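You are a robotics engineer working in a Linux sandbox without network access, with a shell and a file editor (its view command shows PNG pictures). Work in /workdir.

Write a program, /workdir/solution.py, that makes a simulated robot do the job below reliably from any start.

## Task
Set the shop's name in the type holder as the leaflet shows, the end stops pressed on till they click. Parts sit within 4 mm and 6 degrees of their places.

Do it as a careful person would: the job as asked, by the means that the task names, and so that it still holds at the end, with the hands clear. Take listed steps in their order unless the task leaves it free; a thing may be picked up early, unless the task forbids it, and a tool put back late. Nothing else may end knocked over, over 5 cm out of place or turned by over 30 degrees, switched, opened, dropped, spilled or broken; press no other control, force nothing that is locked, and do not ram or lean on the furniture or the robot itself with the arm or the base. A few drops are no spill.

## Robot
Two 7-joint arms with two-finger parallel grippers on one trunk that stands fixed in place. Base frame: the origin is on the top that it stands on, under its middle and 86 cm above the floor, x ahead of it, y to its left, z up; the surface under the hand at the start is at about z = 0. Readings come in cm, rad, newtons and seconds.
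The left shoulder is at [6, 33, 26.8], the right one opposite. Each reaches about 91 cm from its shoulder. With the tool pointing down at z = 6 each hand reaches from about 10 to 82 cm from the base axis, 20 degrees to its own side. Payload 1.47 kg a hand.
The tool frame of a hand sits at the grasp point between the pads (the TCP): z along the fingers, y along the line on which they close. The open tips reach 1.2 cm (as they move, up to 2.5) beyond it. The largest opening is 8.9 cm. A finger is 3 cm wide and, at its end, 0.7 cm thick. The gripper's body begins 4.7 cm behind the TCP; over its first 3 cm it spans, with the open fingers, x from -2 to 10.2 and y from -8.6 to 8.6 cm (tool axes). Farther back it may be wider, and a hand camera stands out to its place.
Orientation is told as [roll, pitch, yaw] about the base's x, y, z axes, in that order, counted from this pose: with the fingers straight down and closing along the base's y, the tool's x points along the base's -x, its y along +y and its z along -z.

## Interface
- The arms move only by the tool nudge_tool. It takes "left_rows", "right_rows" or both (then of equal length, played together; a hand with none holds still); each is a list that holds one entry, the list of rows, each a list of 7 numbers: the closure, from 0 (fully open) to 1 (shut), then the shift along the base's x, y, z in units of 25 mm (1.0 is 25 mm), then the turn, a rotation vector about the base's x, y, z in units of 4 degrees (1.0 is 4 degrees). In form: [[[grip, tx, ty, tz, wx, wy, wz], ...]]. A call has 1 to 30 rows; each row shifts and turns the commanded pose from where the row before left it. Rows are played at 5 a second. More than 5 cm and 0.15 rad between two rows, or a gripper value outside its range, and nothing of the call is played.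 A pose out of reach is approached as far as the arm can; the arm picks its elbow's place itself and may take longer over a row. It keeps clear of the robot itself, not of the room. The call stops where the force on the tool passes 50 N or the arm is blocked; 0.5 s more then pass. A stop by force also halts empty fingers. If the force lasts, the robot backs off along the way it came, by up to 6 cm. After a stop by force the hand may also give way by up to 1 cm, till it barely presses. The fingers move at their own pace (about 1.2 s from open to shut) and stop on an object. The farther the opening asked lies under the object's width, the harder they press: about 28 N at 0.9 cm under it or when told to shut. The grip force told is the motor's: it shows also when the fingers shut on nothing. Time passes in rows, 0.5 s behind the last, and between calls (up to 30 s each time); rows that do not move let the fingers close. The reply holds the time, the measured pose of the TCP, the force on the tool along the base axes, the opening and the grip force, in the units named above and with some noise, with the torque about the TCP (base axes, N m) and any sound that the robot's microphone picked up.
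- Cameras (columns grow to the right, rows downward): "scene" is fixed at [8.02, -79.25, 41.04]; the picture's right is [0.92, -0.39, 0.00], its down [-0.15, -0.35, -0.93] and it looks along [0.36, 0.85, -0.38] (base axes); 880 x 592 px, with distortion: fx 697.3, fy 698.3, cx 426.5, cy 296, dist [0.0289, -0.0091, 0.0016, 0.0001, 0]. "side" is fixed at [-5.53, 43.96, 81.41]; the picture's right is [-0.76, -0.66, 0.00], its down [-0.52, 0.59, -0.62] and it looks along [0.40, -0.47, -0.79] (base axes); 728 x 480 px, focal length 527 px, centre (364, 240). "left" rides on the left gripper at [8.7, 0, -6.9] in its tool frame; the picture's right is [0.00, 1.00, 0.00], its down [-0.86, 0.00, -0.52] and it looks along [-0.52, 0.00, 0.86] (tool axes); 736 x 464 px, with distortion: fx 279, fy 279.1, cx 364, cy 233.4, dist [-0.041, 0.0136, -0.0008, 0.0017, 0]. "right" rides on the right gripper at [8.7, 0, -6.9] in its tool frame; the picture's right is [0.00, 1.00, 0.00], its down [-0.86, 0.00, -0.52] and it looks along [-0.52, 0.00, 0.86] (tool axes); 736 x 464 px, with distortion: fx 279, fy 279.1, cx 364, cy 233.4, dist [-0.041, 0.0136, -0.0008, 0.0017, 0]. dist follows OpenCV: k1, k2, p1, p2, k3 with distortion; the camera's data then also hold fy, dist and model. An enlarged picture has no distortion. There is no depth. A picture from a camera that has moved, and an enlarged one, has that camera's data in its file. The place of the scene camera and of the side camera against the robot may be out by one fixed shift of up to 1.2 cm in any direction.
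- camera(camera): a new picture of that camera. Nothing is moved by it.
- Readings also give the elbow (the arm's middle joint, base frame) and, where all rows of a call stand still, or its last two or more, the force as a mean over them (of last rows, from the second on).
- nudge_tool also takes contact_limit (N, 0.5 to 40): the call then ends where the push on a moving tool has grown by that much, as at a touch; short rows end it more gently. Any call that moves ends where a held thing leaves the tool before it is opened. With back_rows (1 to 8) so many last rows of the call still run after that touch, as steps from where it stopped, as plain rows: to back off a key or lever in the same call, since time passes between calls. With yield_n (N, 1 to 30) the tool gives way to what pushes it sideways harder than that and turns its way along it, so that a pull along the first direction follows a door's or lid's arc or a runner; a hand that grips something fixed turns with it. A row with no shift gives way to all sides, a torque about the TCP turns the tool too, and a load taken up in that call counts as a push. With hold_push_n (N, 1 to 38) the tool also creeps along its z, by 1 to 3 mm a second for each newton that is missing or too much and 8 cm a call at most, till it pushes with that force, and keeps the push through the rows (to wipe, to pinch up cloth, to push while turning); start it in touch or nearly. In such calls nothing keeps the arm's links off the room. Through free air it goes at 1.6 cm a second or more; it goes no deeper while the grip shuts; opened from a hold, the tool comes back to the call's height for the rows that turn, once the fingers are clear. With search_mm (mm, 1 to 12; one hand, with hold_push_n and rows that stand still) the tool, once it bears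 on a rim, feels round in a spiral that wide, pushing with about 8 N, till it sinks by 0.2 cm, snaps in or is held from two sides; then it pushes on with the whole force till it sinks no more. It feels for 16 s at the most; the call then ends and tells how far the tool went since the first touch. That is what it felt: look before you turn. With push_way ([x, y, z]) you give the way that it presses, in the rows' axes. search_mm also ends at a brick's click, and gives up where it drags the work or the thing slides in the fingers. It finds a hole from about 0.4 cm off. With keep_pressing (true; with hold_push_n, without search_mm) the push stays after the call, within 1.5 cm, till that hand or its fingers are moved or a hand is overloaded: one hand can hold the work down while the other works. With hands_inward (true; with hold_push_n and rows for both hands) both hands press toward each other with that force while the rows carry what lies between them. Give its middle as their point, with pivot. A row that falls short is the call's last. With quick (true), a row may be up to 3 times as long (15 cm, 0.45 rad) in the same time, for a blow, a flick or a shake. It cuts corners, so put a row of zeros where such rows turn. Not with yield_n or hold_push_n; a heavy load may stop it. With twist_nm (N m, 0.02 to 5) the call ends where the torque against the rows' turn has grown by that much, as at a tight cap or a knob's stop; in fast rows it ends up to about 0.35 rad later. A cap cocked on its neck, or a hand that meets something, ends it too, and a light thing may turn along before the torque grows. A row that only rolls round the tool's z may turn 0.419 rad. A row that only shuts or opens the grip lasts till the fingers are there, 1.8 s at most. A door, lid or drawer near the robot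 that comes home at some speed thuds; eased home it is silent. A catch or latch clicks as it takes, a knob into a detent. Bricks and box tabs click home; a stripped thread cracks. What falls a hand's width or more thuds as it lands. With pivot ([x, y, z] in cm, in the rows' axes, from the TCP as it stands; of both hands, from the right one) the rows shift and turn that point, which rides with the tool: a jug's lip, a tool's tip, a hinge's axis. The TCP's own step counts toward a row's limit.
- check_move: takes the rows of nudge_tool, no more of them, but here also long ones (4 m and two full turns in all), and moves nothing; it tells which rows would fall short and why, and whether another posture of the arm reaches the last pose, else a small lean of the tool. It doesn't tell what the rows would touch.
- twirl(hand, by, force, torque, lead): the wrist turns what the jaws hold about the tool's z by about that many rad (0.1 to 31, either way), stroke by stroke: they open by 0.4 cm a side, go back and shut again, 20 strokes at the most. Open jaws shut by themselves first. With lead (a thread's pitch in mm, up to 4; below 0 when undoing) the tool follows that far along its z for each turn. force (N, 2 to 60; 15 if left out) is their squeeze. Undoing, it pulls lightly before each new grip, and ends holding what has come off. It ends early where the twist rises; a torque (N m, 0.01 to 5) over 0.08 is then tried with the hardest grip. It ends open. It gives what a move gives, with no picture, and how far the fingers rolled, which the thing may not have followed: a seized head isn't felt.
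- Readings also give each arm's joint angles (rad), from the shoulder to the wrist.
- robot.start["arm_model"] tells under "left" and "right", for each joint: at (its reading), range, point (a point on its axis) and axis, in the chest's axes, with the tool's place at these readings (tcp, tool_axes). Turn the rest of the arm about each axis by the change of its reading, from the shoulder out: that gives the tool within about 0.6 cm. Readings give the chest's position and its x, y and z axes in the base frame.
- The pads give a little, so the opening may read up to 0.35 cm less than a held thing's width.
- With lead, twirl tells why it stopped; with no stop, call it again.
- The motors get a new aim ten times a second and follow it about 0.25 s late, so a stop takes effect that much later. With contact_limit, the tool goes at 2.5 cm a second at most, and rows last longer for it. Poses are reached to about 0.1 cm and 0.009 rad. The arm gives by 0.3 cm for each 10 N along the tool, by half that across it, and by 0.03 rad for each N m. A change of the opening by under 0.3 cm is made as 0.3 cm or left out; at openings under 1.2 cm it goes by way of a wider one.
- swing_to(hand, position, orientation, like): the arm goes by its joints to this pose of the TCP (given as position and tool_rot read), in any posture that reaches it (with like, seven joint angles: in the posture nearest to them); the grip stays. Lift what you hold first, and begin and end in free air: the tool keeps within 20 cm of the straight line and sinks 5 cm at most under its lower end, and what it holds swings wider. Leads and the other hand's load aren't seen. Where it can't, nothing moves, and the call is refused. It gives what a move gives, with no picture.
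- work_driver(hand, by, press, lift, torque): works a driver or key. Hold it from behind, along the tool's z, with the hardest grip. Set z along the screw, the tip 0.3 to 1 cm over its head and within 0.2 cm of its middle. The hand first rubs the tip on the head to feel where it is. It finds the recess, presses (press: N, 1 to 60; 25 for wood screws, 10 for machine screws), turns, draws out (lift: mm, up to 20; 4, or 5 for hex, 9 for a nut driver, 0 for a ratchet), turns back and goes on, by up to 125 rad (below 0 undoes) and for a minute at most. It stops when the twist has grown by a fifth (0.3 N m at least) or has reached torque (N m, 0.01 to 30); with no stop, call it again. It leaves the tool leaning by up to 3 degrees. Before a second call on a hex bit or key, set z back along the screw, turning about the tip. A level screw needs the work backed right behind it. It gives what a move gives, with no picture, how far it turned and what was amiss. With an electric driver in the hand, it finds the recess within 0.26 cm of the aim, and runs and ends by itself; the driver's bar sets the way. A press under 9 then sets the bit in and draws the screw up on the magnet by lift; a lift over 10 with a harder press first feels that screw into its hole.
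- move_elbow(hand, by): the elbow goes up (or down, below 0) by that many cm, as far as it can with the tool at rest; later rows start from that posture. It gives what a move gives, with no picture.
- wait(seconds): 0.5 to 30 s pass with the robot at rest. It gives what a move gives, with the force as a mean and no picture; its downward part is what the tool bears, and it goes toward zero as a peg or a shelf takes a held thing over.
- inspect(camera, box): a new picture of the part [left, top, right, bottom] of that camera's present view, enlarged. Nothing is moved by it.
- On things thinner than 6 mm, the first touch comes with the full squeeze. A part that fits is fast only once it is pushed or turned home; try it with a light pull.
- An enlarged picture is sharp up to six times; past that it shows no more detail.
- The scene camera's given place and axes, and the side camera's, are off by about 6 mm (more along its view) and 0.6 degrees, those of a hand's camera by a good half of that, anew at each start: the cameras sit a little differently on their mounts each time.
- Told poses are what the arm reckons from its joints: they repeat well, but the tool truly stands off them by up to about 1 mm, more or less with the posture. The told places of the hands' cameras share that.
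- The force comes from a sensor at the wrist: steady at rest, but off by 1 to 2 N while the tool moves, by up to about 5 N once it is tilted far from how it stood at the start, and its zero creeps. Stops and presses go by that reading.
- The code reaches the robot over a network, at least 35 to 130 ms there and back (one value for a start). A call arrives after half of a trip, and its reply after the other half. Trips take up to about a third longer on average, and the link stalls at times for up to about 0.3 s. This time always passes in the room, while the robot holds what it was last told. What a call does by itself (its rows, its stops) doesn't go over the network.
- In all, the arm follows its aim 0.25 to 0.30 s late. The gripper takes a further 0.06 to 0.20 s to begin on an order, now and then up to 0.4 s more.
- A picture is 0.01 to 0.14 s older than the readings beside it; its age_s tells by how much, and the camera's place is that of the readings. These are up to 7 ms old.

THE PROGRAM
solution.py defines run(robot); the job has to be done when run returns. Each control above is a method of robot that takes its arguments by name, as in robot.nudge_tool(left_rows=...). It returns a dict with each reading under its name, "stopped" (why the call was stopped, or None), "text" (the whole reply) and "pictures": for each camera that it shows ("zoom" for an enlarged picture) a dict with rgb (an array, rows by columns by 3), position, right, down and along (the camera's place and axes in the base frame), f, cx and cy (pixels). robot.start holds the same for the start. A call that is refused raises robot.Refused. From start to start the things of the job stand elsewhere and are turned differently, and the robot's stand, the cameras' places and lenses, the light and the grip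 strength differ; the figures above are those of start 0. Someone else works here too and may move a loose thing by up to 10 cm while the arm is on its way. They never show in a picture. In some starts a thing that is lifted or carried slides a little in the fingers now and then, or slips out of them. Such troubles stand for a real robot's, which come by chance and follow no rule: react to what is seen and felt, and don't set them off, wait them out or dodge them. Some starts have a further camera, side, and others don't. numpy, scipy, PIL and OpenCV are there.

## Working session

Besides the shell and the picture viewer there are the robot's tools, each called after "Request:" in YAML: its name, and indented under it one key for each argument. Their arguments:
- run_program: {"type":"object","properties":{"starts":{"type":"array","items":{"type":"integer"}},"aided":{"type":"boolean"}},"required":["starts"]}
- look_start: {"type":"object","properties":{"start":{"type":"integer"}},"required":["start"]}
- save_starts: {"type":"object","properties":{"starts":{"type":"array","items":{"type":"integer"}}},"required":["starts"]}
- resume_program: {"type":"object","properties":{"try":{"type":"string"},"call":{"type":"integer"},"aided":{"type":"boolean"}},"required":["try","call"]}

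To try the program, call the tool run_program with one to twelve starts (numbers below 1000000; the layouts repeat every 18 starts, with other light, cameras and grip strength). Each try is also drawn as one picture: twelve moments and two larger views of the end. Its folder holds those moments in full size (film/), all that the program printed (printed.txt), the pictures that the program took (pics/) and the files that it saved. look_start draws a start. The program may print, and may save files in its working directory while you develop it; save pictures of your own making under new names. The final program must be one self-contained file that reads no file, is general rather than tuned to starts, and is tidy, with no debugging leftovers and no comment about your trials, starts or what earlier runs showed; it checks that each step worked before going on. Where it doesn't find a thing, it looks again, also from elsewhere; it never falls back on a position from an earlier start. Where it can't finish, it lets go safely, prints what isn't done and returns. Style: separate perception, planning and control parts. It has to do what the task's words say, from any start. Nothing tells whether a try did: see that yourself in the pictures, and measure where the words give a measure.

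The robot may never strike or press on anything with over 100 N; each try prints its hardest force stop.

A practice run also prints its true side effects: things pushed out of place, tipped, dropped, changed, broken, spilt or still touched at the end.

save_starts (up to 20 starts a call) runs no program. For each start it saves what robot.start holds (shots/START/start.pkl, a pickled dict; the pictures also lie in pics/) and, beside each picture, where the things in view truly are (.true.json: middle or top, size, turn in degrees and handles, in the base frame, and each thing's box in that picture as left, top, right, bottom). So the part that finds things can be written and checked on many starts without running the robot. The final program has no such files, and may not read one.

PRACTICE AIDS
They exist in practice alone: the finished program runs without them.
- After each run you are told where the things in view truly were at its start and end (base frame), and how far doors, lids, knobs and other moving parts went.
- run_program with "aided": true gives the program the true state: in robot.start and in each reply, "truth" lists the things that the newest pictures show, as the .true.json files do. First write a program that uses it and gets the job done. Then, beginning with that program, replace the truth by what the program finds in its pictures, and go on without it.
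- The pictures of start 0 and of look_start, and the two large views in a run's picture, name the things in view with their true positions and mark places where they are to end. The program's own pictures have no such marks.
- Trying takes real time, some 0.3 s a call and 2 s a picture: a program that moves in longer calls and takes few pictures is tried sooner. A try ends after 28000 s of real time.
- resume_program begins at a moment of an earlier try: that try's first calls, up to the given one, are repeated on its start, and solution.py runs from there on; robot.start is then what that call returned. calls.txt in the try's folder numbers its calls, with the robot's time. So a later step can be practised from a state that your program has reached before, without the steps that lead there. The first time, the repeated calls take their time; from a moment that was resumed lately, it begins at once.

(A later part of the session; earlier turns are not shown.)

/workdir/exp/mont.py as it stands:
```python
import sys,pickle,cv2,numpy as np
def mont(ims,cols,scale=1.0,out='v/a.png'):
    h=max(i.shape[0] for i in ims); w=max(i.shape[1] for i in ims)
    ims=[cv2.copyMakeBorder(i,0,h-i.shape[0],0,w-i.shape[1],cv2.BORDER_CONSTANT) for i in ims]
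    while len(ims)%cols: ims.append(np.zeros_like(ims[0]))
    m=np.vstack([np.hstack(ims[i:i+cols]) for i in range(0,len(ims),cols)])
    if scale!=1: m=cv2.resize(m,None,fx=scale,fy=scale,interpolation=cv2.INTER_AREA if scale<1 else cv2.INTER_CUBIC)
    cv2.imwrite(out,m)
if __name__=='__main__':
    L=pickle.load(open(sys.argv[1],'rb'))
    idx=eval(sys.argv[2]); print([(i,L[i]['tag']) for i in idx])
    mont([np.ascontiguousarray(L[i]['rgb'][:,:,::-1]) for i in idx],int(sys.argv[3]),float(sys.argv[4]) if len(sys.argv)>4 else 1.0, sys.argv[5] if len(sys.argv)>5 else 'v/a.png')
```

```bash
cd /workdir && cat src/h_arm.py src/i_space.py src/j_views.py src/m_rig.py
```

```text
# --------------------------------------------------------------------------
# Planning: kinematics, clearance and routes
# --------------------------------------------------------------------------

def turns_about(axis, angles):
    """A stack of rotations about the y (1) or z (2) axis."""
    c, s = np.cos(angles), np.sin(angles)
    i, j = (2, 0) if axis == 1 else (0, 1)
    out = np.zeros(np.shape(angles) + (3, 3))
    out[..., axis, axis] = 1.0
    out[..., i, i] = out[..., j, j] = c
    out[..., j, i], out[..., i, j] = s, -s
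    return out


class Arm:
    """Kinematics of one arm, from the joint axes that the robot tells."""

    AXES = (2, 1, 2, 1, 2, 1, 2)

    def __init__(self, model, chest):
        undo, points, axes = Pose(), [], []
        for reading, point, axis in zip(model["at"], np.array(model["point"]), model["axis"]):
            points.append(undo.out(point))
            axes.append(undo.rot @ axis)
            rot = turn(-reading * unit(axis))
            undo = undo @ Pose(rot, point - rot @ point)
        self.shoulder = chest + points[0]
        self.pivots = (np.array(points) - points[0]) * (1, 0, 1)
        self.signs = np.sign([axis[k] for axis, k in zip(axes, self.AXES)])
        self.limits = np.array(model["range"], float)
        tool = undo @ Pose(np.array(model["tool_axes"]).T, model["tcp"])
        self.home = Pose(np.round(tool.rot), (tool.pos - points[0]) * (1, 0, 1))
        parts = [spheres(capsules) for capsules in (*LINK_CAPSULES, HAND_CAPSULES)]
        parts[7][:, :3] = self.home.out(parts[7][:, :3])
        self.ball_links = links = np.concatenate([np.full(len(part), k) for k, part in enumerate(parts)])
        self.balls = np.vstack(parts)
        may_meet = np.zeros((8, 8), bool)
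        may_meet[:2, 5:] = may_meet[2:5, 7] = may_meet[2, 6] = True
        self.ball_pairs = np.nonzero(may_meet[links[:, None], links])

    def frames(self, postures):
        """Rotation and shift of the foot and the seven links, for each posture."""
        angles = np.atleast_2d(postures) * self.signs
        rots = [np.tile(np.eye(3), (len(angles), 1, 1))]
        shifts = [np.tile(self.shoulder, (len(angles), 1))]
        for k, (axis, pivot) in enumerate(zip(self.AXES, self.pivots)):
            rots.append(rots[-1] @ turns_about(axis, angles[:, k]))
            shifts.append(shifts[-1] + (rots[-2] - rots[-1]) @ pivot)
        return np.stack(rots, 1), np.stack(shifts, 1)

    def tools(self, postures):
        """The tool's axes and place, for each posture."""
        rots, shifts = self.frames(postures)
        return rots[:, 7] @ self.home.rot, rots[:, 7] @ self.home.pos + shifts[:, 7]

    def tool(self, posture):
        rots, places = self.tools(posture)
        return Pose(rots[0], places[0])

    def strain(self, postures):
        """A cost that grows near joint limits, with a straight wrist and with a low elbow."""
        slack = np.minimum(postures - self.limits[:, 0], self.limits[:, 1] - postures)
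        rots, shifts = self.frames(postures)
        elbow = rots[:, 3] @ self.pivots[3] + shifts[:, 3] - self.shoulder
        return (6 * np.maximum(0.35 - slack, 0).sum(1) + 4 * np.maximum(0.5 - postures[:, 5], 0)
                + 0.15 * np.maximum(24 - elbow[:, 2], 0) + 0.5 * np.abs(postures[:, 2]) + 0.3 * np.abs(postures[:, 4]))

    def ball_centres(self, postures):
        rots, shifts = self.frames(postures)
        return np.einsum("nkij,kj->nki", rots[:, self.ball_links], self.balls[:, :3]) + shifts[:, self.ball_links]

    def postures(self, tool, margin=0.08):
        """Postures that put the tool at this pose, sampled over the last joint's angle."""
        elbow, wrist = self.pivots[3], self.pivots[5]
        fore = wrist - elbow
        upper_length, fore_length = np.linalg.norm(elbow), np.linalg.norm(fore)
        q7 = np.arange(-3.0, 3.0, 0.04)
        r6 = tool.rot @ self.home.rot.T @ turns_about(2, -q7)
        centre = tool.pos - self.shoulder - r6 @ (self.home.pos - wrist)
        span = np.linalg.norm(centre, axis=1)
        bend = (span ** 2 - upper_length ** 2 - fore_length ** 2) / (2 * upper_length * fore_length)
        q4 = np.arccos(np.clip(bend, -1, 1)) + math.atan2(elbow[0], elbow[2]) - math.atan2(fore[0], fore[2])
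        r4 = turns_about(1, q4)
        line_local = elbow + r4 @ fore
        line_local /= np.linalg.norm(line_local, axis=1, keepdims=True)
        side_local = np.cross(EY, line_local)
        line, axis6 = centre / span[:, None], r6[:, :, 1]
        along = np.sum(line * axis6, 1)
        across = axis6 - along[:, None] * line
        width = np.maximum(np.linalg.norm(across, axis=1), 1e-9)
        across /= width[:, None]
        share = -along * np.sum(r4[:, :, 2] * line_local, 1) / (width * np.sum(r4[:, :, 2] * side_local, 1))
        possible = (np.abs(bend) < 1) & (np.abs(share) < 1)
        rest = np.sqrt(np.maximum(1 - share ** 2, 0))[:, None] * np.cross(line, across)
        local = np.stack([line_local, side_local, np.cross(line_local, side_local)], 1)
        found = []
        for side in (share[:, None] * across + rest, share[:, None] * across - rest):
            r3 = np.stack([line, side, np.cross(line, side)], 2) @ local
            r56 = np.swapaxes(r3 @ r4, 1, 2) @ r6
            q5, q6 = np.arctan2(-r56[:, 0, 1], r56[:, 1, 1]), np.arctan2(-r56[:, 2, 0], r56[:, 2, 2])
            for flip in (1, -1):
                q1 = np.arctan2(flip * r3[:, 1, 2], flip * r3[:, 0, 2])
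                q2 = flip * np.arccos(np.clip(r3[:, 2, 2], -1, 1))
                q3 = np.arctan2(flip * r3[:, 2, 1], -flip * r3[:, 2, 0])
                found.append(np.column_stack([q1, q2, q3, q4, q5, q6, q7])[possible] * self.signs)
        found = np.vstack(found)
        return found[np.all((found > self.limits[:, 0] + margin) & (found < self.limits[:, 1] - margin), axis=1)]


class Space:
    """The free space of one arm among the room's boxes, the mast and the other arm."""

    HAND_BALLS = spheres(HAND_CAPSULES)
    JOINT_WEIGHTS = np.array([1.0, 1.0, 0.7, 0.7, 0.5, 0.5, 0.3])
    ARM_GAP = 0.7
    ROUTE_GAP = 1.5

    def __init__(self, arm, room, other_arm, other_posture):
        self.arm = arm
        self.room = Boxes(room)
        other_hand = other_arm.tool(other_posture).out([(0, y, -2) for y in (-4, 0, 4)])
        self.fixed = np.vstack([spheres(MAST_CAPSULES), np.c_[other_hand, np.full(3, 5.5)],
                                np.c_[other_arm.ball_centres(other_posture)[0], other_arm.balls[:, 3] + 1.0]])
        self.foot = arm.balls[arm.ball_links < 2] + np.r_[arm.shoulder, 0.0]

    def finger_gaps(self, rots, places, opening, inward=0.0, enough=3.0):
        """Clearance of the fingers and the palm at each tool pose."""
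        centres, halves = hand_boxes(opening, inward)
        balls = np.vstack([self.fixed, self.foot])
        balls = balls[np.linalg.norm(balls[:, None, :3] - places, axis=2).min(1) < 24]
        local = np.einsum("nbi,nij->nbj", balls[:, :3] - places[:, None], rots)
        robot = box_distance(local[:, :, None] - centres, halves) - balls[:, 3:] - self.ARM_GAP
        return np.minimum(self.room.gaps(rots, places, centres, halves, enough), robot.min(axis=(1, 2), initial=enough))

    def body_gaps(self, rots, places):
        """Clearance of the gripper's body and camera at each tool pose."""
        centres = np.einsum("nij,kj->nki", rots, self.HAND_BALLS[:, :3]) + places[:, None]
        radii = self.HAND_BALLS[:, 3]
        return np.minimum((self.room.distances(centres).min(-1) - radii).min(1),
                          ball_gaps(centres, radii, np.vstack([self.fixed, self.foot])))

    def arm_gaps(self, postures):
        """Clearance of the links and the gripper's body in each posture."""
        centres, radii = self.arm.ball_centres(postures), self.arm.balls[:, 3]
        moving = self.arm.ball_links >= 2
        a, b = self.arm.ball_pairs
        own = (np.linalg.norm(centres[:, a] - centres[:, b], axis=2) - radii[a] - radii[b]).min(1)
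        room = (self.room.distances(centres[:, moving]).min(-1) - radii[moving]).min(1)
        return np.minimum.reduce([own, room, ball_gaps(centres[:, moving], radii[moving], self.fixed)])

    def postures(self, tool, near, count=1):
        """The best few clear postures for a tool pose that differ from one another, with their costs."""
        options = self.arm.postures(tool)
        costs = self.arm.strain(options) + 0.5 * np.abs(options - near) @ self.JOINT_WEIGHTS
        order = np.argsort(costs)[:240:2]
        options, costs = options[order], costs[order]
        chosen = []
        for first in range(0, len(options), 30):
            batch = slice(first, first + 30)
            gaps = self.arm_gaps(options[batch])
            rated = costs[batch] + 0.5 * np.maximum(2.5 - gaps, 0)
            for k in np.argsort(rated):
                posture = options[batch][k]
                if gaps[k] > self.ARM_GAP and all(np.abs(posture - other).max() > 0.6 for other, _ in chosen):
                    chosen.append((posture, rated[k]))
                    if len(chosen) == count:
                        return chosen
        return chosen

    def follow(self, posture, tool):
        """The clear posture for a tool pose close by, or None where the arm would have to swing round."""
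        options = self.arm.postures(tool, margin=0.04)
        change = np.linalg.norm(options - posture, axis=1)
        order = [k for k in np.argsort(change)[:4] if change[k] < 0.9]
        clear = [k for k, gap in zip(order, self.arm_gaps(options[order])) if gap > self.ARM_GAP] if order else []
        return options[clear[0]] if clear else None

    def _gaps(self, postures, opening, load):
        rots, places = self.arm.tools(postures)
        gaps = np.minimum(self.arm_gaps(postures), self.finger_gaps(rots, places, opening, enough=2.0))
        if load is not None:
            pose, half = load
            held = self.room.gaps(rots @ pose.rot, rots @ pose.pos + places, np.zeros((1, 3)), half[None], 2.0)
            gaps = np.minimum(gaps, held)
        return gaps

    def _leg_is_clear(self, a, b, opening, load):
        count = int(np.abs(b - a) @ self.JOINT_WEIGHTS / 0.06) + 3
        gaps = self._gaps(np.linspace(a, b, count), opening, load)
        steps = np.arange(count) * 0.1 - 0.25
        return np.all(gaps > np.minimum(np.minimum(gaps[0] + steps, gaps[-1] + steps[::-1]), self.ROUTE_GAP))

    def route(self, start, goal, opening, load=None):
        """Postures that lead to the goal by straight, clear joint moves; None if none is found."""
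        random = np.random.default_rng(0)
        sides, ends = ([[start]], [[goal]]), (start, goal)
        if self._leg_is_clear(start, goal, opening, load):
            return self._short_legs([start, goal])
        for spread in (0.12, 0.25, 0.4, 0.6, 0.8):
            share = random.uniform(0.0, 1.0, (80, 1))
            vias = ends[0] + share * (ends[1] - ends[0]) + random.normal(0, spread, (80, 7))
            vias = np.clip(vias, self.arm.limits[:, 0] + 0.15, self.arm.limits[:, 1] - 0.15)
            vias = vias[self._gaps(vias, opening, load) > 1.9]
            detour = sum(np.linalg.norm((vias - end) * self.JOINT_WEIGHTS, axis=1) for end in ends)
            for via in vias[np.argsort(detour + 0.02 * self.arm.tools(vias)[1][:, 2])[:10]]:
                links = [next((chain for chain in chains[:6] if self._leg_is_clear(chain[-1], via, opening, load)), None)
                         for chains in sides]
                if links[0] and links[1]:
                    return self._short_legs(links[0] + [via] + links[1][::-1])
                for chains, link in zip(sides, links):
                    if link:
                        chains.insert(1, link + [via])
        return None

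    def _short_legs(self, path):
        """The path without its start, its legs split till the tool keeps near a straight line in each."""
        out = []
        for a, b in zip(path, path[1:]):
            places = self.arm.tools(np.linspace(a, b, 11))[1]
            astray = np.linalg.norm(places - np.linspace(places[0], places[-1], 11), axis=1).max()
            if astray > 12 or places[:, 2].min() < min(places[0, 2], places[-1, 2]) - 3:
                out += self._short_legs([a, (a + b) / 2, b])
            else:
                out.append(b)
        return out

    def sees(self, eye, point, radius):
        """Whether nothing stands between the eye and a ball round the point."""
        way = unit(eye - point)
        steps = np.arange(radius + 0.3, np.linalg.norm(eye - point), 0.5)
        line = point + steps[:, None] * way
        return (self.room.distances(line).min() > 0.9 * min(radius, 1.3)
                and ball_gaps(line[None], np.full(len(line), radius), np.vstack([self.fixed, self.foot]))[0] > 0)


# --------------------------------------------------------------------------
# Planning: where to look from
# --------------------------------------------------------------------------

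CAMERA_SLANT = math.acos(CAMERA_MOUNT.rot[2, 2])


def direction(azimuth, slant):
    """A unit vector that leans from straight up by slant, toward azimuth."""
    return np.array([math.cos(azimuth) * math.sin(slant), math.sin(azimuth) * math.sin(slant), math.cos(slant)])


def upright_tool(azimuth, pitch=0.0):
    """Tool axes with the fingers down and the camera toward azimuth; pitch lowers the camera's side."""
    return yaw(azimuth) @ turn(EY * pitch) @ np.diag([1.0, -1.0, -1.0])


def viewpoints(space, near, point, azimuth, slant, distance, radius=1.8, leeway=0.8):
    """Postures from which the hand's camera sees a point from about this direction, best first."""
    options = itertools.product(np.array([0, -0.33, 0.33, -0.67, 0.67, -1, 1]) * leeway, (0, -0.2, -0.4),
                                (0, 5, 10), (0, -0.55, 0.55, -1.05, 1.05))
    options = sorted((3 * abs(a) + 5 * abs(b) + 0.15 * c + 0.7 * abs(d), a, b, c, d) for a, b, c, d in options)
    found = []
    for cost, round_by, steeper, farther, askew in options:
        while found and found[0][0] < cost + 2.5:
            yield found.pop(0)[1]
        eye = point + (distance + farther) * direction(azimuth + round_by, slant + steeper)
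        if space.sees(eye, point, radius):
            rot = upright_tool(azimuth + round_by + askew, (slant + steeper - CAMERA_SLANT) * math.cos(askew))
            tool = Pose(rot, eye - rot @ CAMERA_MOUNT.pos)
            if space.body_gaps(rot[None], tool.pos[None])[0] > 2 and space.finger_gaps(
                    rot[None], tool.pos[None], FULL_OPENING)[0] > 2:
                found += [(cost + effort, posture) for posture, effort in space.postures(tool, near)]
                found.sort(key=lambda item: item[0])
    yield from (posture for _, posture in found)


# --------------------------------------------------------------------------
# Control: the robot's controls in terms of poses
# --------------------------------------------------------------------------

class Setback(Exception):
    """A step didn't go as planned; the job looks again and carries on."""


class Rig:
    def __init__(self, robot):
        self.robot = robot
        self.state = robot.start
        chest = np.array(self.state["chest position"])
        self.arms = {hand: Arm(self.state["arm_model"][hand], chest) for hand in HANDS}
        self.aim = {hand: self.tool(hand) for hand in HANDS}
        self.closure = dict.fromkeys(HANDS, 0.0)
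        self.mount_error = {hand: Pose() for hand in HANDS}
        self.lens = {hand: View(self.state["pictures"][hand]) for hand in HANDS}

    def tool(self, hand):
        rot = Rotation.from_euler("xyz", self.state[hand + "_tool_rot"]).as_matrix() @ TOOL_DOWN
        return Pose(rot, self.state[hand + "_position"])

    def joints(self, hand):
        return np.array(self.state[hand + "_joint angles"])

    def opening(self, hand):
        return self.state[hand + "_opening"]

    def holds(self, hand):
        return self.state[hand + "_gripper_force"] > 5.0 and self.opening(hand) > 0.8

    def swing(self, hand, posture):
        """A straight joint move; False if it was refused, was stopped or ended in another posture."""
        tool = self.arms[hand].tool(posture)
        angles = Rotation.from_matrix(tool.rot @ TOOL_DOWN).as_euler("xyz")
        try:
            self.state = self.robot.swing_to(hand=hand, position=tool.pos.tolist(), orientation=angles.tolist(),
                                             like=posture.tolist())
        except self.robot.Refused:
            return False
        self.aim[hand] = self.tool(hand) if self.state["stopped"] else tool
        return not self.state["stopped"] and np.abs(self.joints(hand) - posture).max() < 0.35

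    def rows(self, hand, goal, stride):
        step = self.aim[hand].step_to(goal)
        count = min(30, int(max(np.linalg.norm(step[:3]) / stride, np.linalg.norm(step[3:]) / 0.1)) + 1)
        return [[self.closure[hand], *(step[:3] / 2.5 / count), *(np.degrees(step[3:]) / 4 / count)]] * count

    def play(self, hand, rows, goal=None, **options):
        """Plays rows that lead to the goal; returns why they were stopped, if they were."""
        self.state = self.robot.nudge_tool(**{hand + "_rows": [np.array(rows, float).tolist()]}, **options)
        stopped = self.state["stopped"]
        reached = goal is not None and not stopped and np.linalg.norm(self.tool(hand).pos - goal.pos) < 0.3
        self.aim[hand] = goal if reached else self.tool(hand)
        return stopped

    def move(self, hand, goal, stride=1.5, **options):
        return self.play(hand, self.rows(hand, goal, stride), goal, **options)

    def shift(self, hand, step, stride=1.5, **options):
        return self.move(hand, self.aim[hand].shifted(step), stride, **options)

    def press(self, hand, force, **options):
        """Presses straight down with this force."""
        still = [[self.closure[hand], 0, 0, 0, 0, 0, 0]] * 6
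        return self.play(hand, still, hold_push_n=force, push_way=[0, 0, -1], **options)

    def can_move(self, hand, goal):
        reply = self.robot.check_move(**{hand + "_rows": [np.array(self.rows(hand, goal, 1.5), float).tolist()]})
        return "fall short" not in reply["text"]

    def grip(self, hand, opening):
        closure = float(np.clip(1 - opening / FULL_OPENING, 0, 1))
        if closure != self.closure[hand]:
            self.closure[hand] = closure
            self.play(hand, [[closure, 0, 0, 0, 0, 0, 0]] * 2, self.aim[hand])

    def picture(self, hand):
        return View(self.robot.camera(camera=hand)["pictures"][hand], self.mount_error[hand])

    def enlarged(self, hand, box, corrected=True):
        picture = self.robot.inspect(camera=hand, box=[int(round(v)) for v in box])["pictures"]["zoom"]
        return View(picture, self.mount_error[hand] if corrected else None)

    def close_up(self, hand, point, radius):
        """An enlarged picture of the ball round this point."""
        lens = self.lens[hand]
        local = (self.tool(hand) @ CAMERA_MOUNT @ self.mount_error[hand]).into(point)
        size = np.array([lens.width, lens.height], float)
        half = size / 2 * np.clip(2 * radius * lens.focal[0] / local[2] / lens.height, 1 / 6, 1)
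        middle = np.clip(lens.pixels(local), half, size - half)
        return self.enlarged(hand, [*(middle - half), *(middle + half)])
```

```bash
cd /workdir && cat exp/base.py exp/common.py exp/e6.py exp/t_read.py exp/t_layout.py
```

```text
import pickle,sys,glob,time,json
for f in sorted(glob.glob('/workdir/src/[a-y]_*.py')): exec(compile(open(f).read(),f,'exec'))
sys.path.insert(0,'/workdir/exp')
from mont import mont
np.set_printoptions(precision=3,suppress=True,linewidth=170)
def toolpose(st,h): return Pose(Rotation.from_euler('xyz',st[h+'_tool_rot']).as_matrix()@TOOL_DOWN,st[h+'_position'])
def drawsegs(im,v,S,col=(0,0,255)):
    for a,b in S:
        p=v.project(np.array([a,b])); cv2.line(im,tuple((p[0]*16).astype(int)),tuple((p[1]*16).astype(int)),col,1,cv2.LINE_AA,4)
def bgr(v): return np.ascontiguousarray(v.rgb[:,:,::-1])
_src=open('/workdir/exp/common.py').read().replace("def print(*a,**k):","def _p2(*a,**k):")
exec(_src)
def data(s):
    return pickle.load(open(sorted(glob.glob(f'/workdir/runs/*_start{s}/data.pkl'))[-1],'rb'))
def views_of(s):
    D=data(s); st=pickle.load(open(f'/workdir/shots/{s}/start.pkl','rb'))
    W={h:wood_tint(View(st['pictures'][h])) for h in HANDS}
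    for d in D['log']:
        d['v']=unpack(d); d['v'].wood=W[d['hand']]; del d['png']; dress(d['v'])
    D['start']=st; D['s']=s; D['W']=W
    return D
def maskim(v):
    c=Colours(v,1.2); im=bgr(v).copy(); o=im.copy()
    o[c.felt]=(0,160,0); o[c.grey]=(255,200,0); o[c.black]=(255,0,255); o[c.brass]=(0,0,255)
    return cv2.addWeighted(im,.5,o,.5,0)

def dress(v,opening=8.89,err=None):
    tool=v.pose@CAMERA_MOUNT.inv()
    c,h=hand_boxes(opening); v.fingers=Boxes([(tool@Pose(pos=a),b+.15) for a,b in zip(c[2:],h[2:])])
    v.links=np.vstack([spheres(MAST_CAPSULES)]+[spheres([((6,y,2),(6,y,30),5.5)]) for y in(33,-33)])
    return v
def truth_of(D):
    th=list(D['truth'])
    for d in D['log']:
        if d['tag'].startswith('over') and d.get('truth'): th+=d['truth']
    for f in glob.glob('/workdir/shots/%d/pics/*.true.json'%D['s']): th+=json.load(open(f))['things']
    return list({(t['name'],tuple(t['centre'])):t for t in th}.values())
def drawbox(im,v,pose,half,col=(0,0,255)):
    S=[(pose.out(a*half),pose.out(b*half)) for a in CORNERS for b in CORNERS if np.abs(a-b).sum()==2 and tuple(a)<tuple(b)]
    drawsegs(im,v,S,col); return im
def piece_sets(s):
    D=views_of(s); T=truth_bench(truth_of(D),[]); out=[]
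    for k in sorted({d['k'] for d in D['log'] if d['tag']=='piece'}):
        ds=[d for d in D['log'] if d['tag']=='piece' and d['k']==k]; t=ds[0]['truth']
        me=min(T.pieces,key=lambda p:np.linalg.norm(p.pose.pos-t['centre']))
        for p in T.pieces: p.half=np.array([1.,1,1.1])
        out.append((t,[d['v'] for d in ds],Boxes(T.boxes(me)[1:])))
    return out

import pickle, time
_print=print
def print(*a,**k):
    with open('out.txt','a') as f: _print(*a,**k,file=f)
def truth_bench(things,feet):
    b=Bench(feet); b.surveyed=True
    for t in things:
        c=np.array(t['centre']); a=math.radians(t['yaw'])
        if t['name']=='type holder': b.holder=flat_pose(c[0],c[1],a)
        elif t['name'] in('type tray','type board'): b.trays.append(flat_pose(c[0],c[1],a))
        elif t['name']=='leaflet': b.leaflet=flat_pose(c[0],c[1],a+math.pi/2)@Pose(pos=(-9.65,0,0))
        elif max(t['size'])<3:
            p=Piece(c,t['name']=='end stop'); p.truth=t; b.pieces.append(p)
    return b
def pack(v,**k):
    return dict(png=cv2.imencode('.png',v.rgb)[1],focal=v.focal,centre=v.centre,dist=v.dist,rot=v.pose.rot,pos=v.pose.pos,**k)
def unpack(d):
    v=View.__new__(View); v.rgb=cv2.imdecode(d['png'],1); v.height,v.width=v.rgb.shape[:2]
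    v.focal,v.centre,v.dist=d['focal'],d['centre'],d['dist']; v.pose=Pose(d['rot'],d['pos']); v._log=None
    return v
def run(robot):
    rig=Rig(robot); log=[]
    things=list(robot.start['truth'])
    bench=truth_bench(things,[rig.arms[h].shoulder for h in HANDS])
    other={'left':'right','right':'left'}; side={'left':1,'right':-1}
    def space(h,without=None): return Space(rig.arms[h],bench.boxes(without),rig.arms[other[h]],rig.joints(other[h]))
    def go(h,q):
        t0=time.process_time(); path=space(h).route(rig.joints(h),q,rig.opening(h)); t1=time.process_time()
        if path is None: print('  no route',round(t1-t0,2)); return False
        for p in path:
            t=rig.state['t']
            if not rig.swing(h,p): print('  swing failed',p.round(2),rig.joints(h),rig.state['stopped']); return False
        if len(path)>1: print('  legs',len(path),round(t1-t0,2))
        return True
    def goto(h,tool):
        for q,c in space(h).postures(tool,rig.joints(h),3):
            if go(h,q): return True
        print('goto failed',h,tool.pos)
    def park(h): goto(h,Pose(upright_tool(math.pi),(33,52*side[h],24)))
    for h in sorted(HANDS,key=lambda h:-side[h]*rig.tool(h).pos[1]): park(h)
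    for h in HANDS:
        s=side[h]
        goto(h,Pose(upright_tool(math.pi),(36,50*s,14)))
        V=[rig.enlarged(h,b,False) for b in ([131,255,315,371],[413,255,597,371])]; O=[rig.opening(h)]*2
        rig.grip(h,3.0); V.append(rig.enlarged(h,[272,250,456,366],False)); O.append(rig.opening(h))
        rig.mount_error[h],sh=fit_mount_error(V,O); print('calib',h,rig.mount_error[h].pos.round(2),round(sh,2))
        for v,o in zip(V,O): log.append(pack(v,tag='calib',hand=h,opening=o))
        rig.grip(h,FULL_OPENING)
        for name,az,eye in(('D',math.pi,(19,17*s,33)),('B',-s*math.pi/2,(25,5*s,33)),('A',0,(36,28*s,33)),('C',s*math.pi/2,(25,46*s,33))):
            rot=upright_tool(az,-0.15)
            if goto(h,Pose(rot,np.array(eye)-rot@CAMERA_MOUNT.pos)):
                log.append(pack(rig.picture(h),tag='over'+name,hand=h,truth=rig.state.get('truth')))
        for k,p in enumerate(bench.pieces):
            if (p.pose.pos[1]>0)!=(s>0): continue
            n=4 if p.dark else 3
            for i in range(n):
                az=math.pi+0.5+k+i*2*math.pi/n
                t0=time.process_time()
                for q in itertools.islice(viewpoints(space(h,p),rig.joints(h),p.pose.pos,az,0.85 if p.dark else 0.72,22),4):
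                    t1=time.process_time()
                    if go(h,q):
                        v=rig.close_up(h,p.pose.pos,2.8); d=v.pose.pos-p.pose.pos
                        log.append(pack(v,tag='piece',hand=h,k=k,truth=p.truth,err=rig.arms[h].tool(q).step_to(rig.tool(h))))
                        if t1-t0>.5: print('  slow view',p.truth['name'],round(t1-t0,2))
                        break
                else: print('no view',p.truth['name'],p.pose.pos,i)
        if s<0:
            H=bench.holder
            for az in (math.pi/2,-math.pi/2):
                for q in itertools.islice(viewpoints(space(h),rig.joints(h),H.pos+EZ*3,heading(H)+az,0.6,27,radius=3),4):
                    if go(h,q): log.append(pack(rig.close_up(h,H.pos+EZ*2,9.5),tag='holder',hand=h)); break
        park(h)
    print('t',rig.state['t'],'cpu',time.process_time())
    pickle.dump(dict(log=log,truth=things),open('data.pkl','wb'))
exec(open('exp/base.py').read())
rng=np.random.default_rng(0); R=[]; ims=[]
NV=int(sys.argv[1])
for s in (eval(sys.argv[2]) if len(sys.argv)>2 else range(12)):
    for t,V,bl in piece_sets(s):
        c=np.array(t['centre']); dark=t['name']=='end stop'; c0=c+rng.normal(0,.25,3)
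        t0=time.time(); S=[Sight(v,c0,dark,bl) for v in V[:NV]]; S=[x for x in S if x.hull is not None]
        r=Reading(S,c0,dark); pose=r.pose
        name={'end stop':STOP,'diamond type':DIAMOND}.get(t['name']) or t['name'][7].upper()
        e=pose.out(EZ*(0 if dark else .1))-c; dt=np.degrees(np.arccos(pose.rot[2,2]))-t['tilt']
        m=180 if name in SAME_UPSIDE_DOWN else 360
        dy=(np.degrees(heading(pose))-t['yaw']+m/2)%m-m/2 if abs(pose.rot[2,0])<.7 else 0
        R.append((s,c[1]>0,r.share,r.margin,r.sure,*e,dt,dy,time.time()-t0))
        bad=r.name!=name or abs(dt)>3 or abs(dy)>4 or r.share<.6
        if bad and (r.sure or NV>2) or (not r.sure and NV>2):
            print(s,name,'->',r.name,'sure',r.sure,'sh %.2f mg %.1f dt %.1f dy %.1f'%(r.share,r.margin,dt,dy),e,t['tilt'])
            if bad and r.sure:
              for x in S[:3]:
                im=bgr(x.view); im=(255*(im/255.)**.7).astype(np.uint8); cv2.polylines(im,[x.hull.astype(np.int32)],True,(255,255,0),1); ims.append(drawbox(im,x.view,pose,body_half(r.name))[62:402,198:538])
A=np.array(R,float); print('share margin sure ex ey ez dt dy time'); print(np.percentile(A[:,2:],[2,10,50,90,98],axis=0)); print('sure',A[:,4].mean())
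if NV>2: print(np.array([np.r_[s,h,A[(A[:,0]==s)&(A[:,1]==h),5:8].mean(0),A[(A[:,0]==s)&(A[:,1]==h),5:8].std(0)] for s in np.unique(A[:,0]) for h in(0,1)]).reshape(-1,16).round(2))
if ims: mont(ims[:24],6,.7)
exec(open('exp/base.py').read())
def ang(a,b,m): return round((math.degrees(heading(a)-heading(b))+m/2)%m-m/2,1)
for s in range(18):
    st=pickle.load(open(f'/workdir/shots/{s}/start.pkl','rb'))
    V=[dress(View(st['pictures'][h])) for h in HANDS]
    for v in V: v.wood=wood_tint(v)
    th=[t for f in glob.glob('/workdir/shots/%d/pics/*.true.json'%s) for t in json.load(open(f))['things']]
    T=truth_bench(th,[]); t0=time.time(); L=find_leaflet(V)
    print(s,'leaflet',L and L.pos if L is None or T.leaflet is None else (T.leaflet.into(L.pos)[:2].round(1),ang(L,T.leaflet,360)),round(time.time()-t0,1),end=' ')
    if s>=12: print(); continue
    D=views_of(s); T=truth_bench(truth_of(D),[]); b=Bench([]); b.leaflet=L; b.surveyed=True
    O=[d['v'] for d in D['log'] if d['tag'].startswith('over')]
    t0=time.time(); plan=Plan(O,(0,54),(-62,62),Boxes(b.fixtures()[1:]))
    tr=find_trays(plan); H=find_holder(plan); sp=find_spots(plan); t1=time.time()
    print('trays',[min(((t.into(x.pos)[:2].round(2).tolist(),ang(x,t,180)) for t in T.trays),key=lambda a:abs(a[0][0])+abs(a[0][1])) for x in tr],end=' ')
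    if H is not None:
        HV=[d['v'] for d in D['log'] if d['tag']=='holder']; H2,sh=fit_holder(HV,H,.5)
        print('holder',T.holder.into(H.pos)[:2].round(2),ang(H,T.holder,180),T.holder.into(H2.pos)[:2].round(2),ang(H2,T.holder,180),round(sh,2),[[round(float(x),2) for v in HV if (x:=label_darkness(v,T.holder,k)) is not None] for k in(-1,1)],end='')
    P=np.array([p.pose.pos for p in T.pieces]); d=np.array([np.linalg.norm(P[:,:2]-x[0][:2],axis=1) for x in sp])
    print('\n    spots',len(sp),'maxerr',d.min(0).max().round(2),'zerr',np.abs(P[:,2]-[sp[i][0][2] for i in d.argmin(0)]).max().round(1),'weakest',round(min(sp[i][2] for i in d.argmin(0)),2),'dark ok',all(sp[i][1]==p.dark for i,p in zip(d.argmin(0),T.pieces)),'false',[(sp[i][0].round(0),sp[i][1],round(float(sp[i][2]),1)) for i in range(len(sp)) if d[i].min()>1.2],round(t1-t0,1))
```

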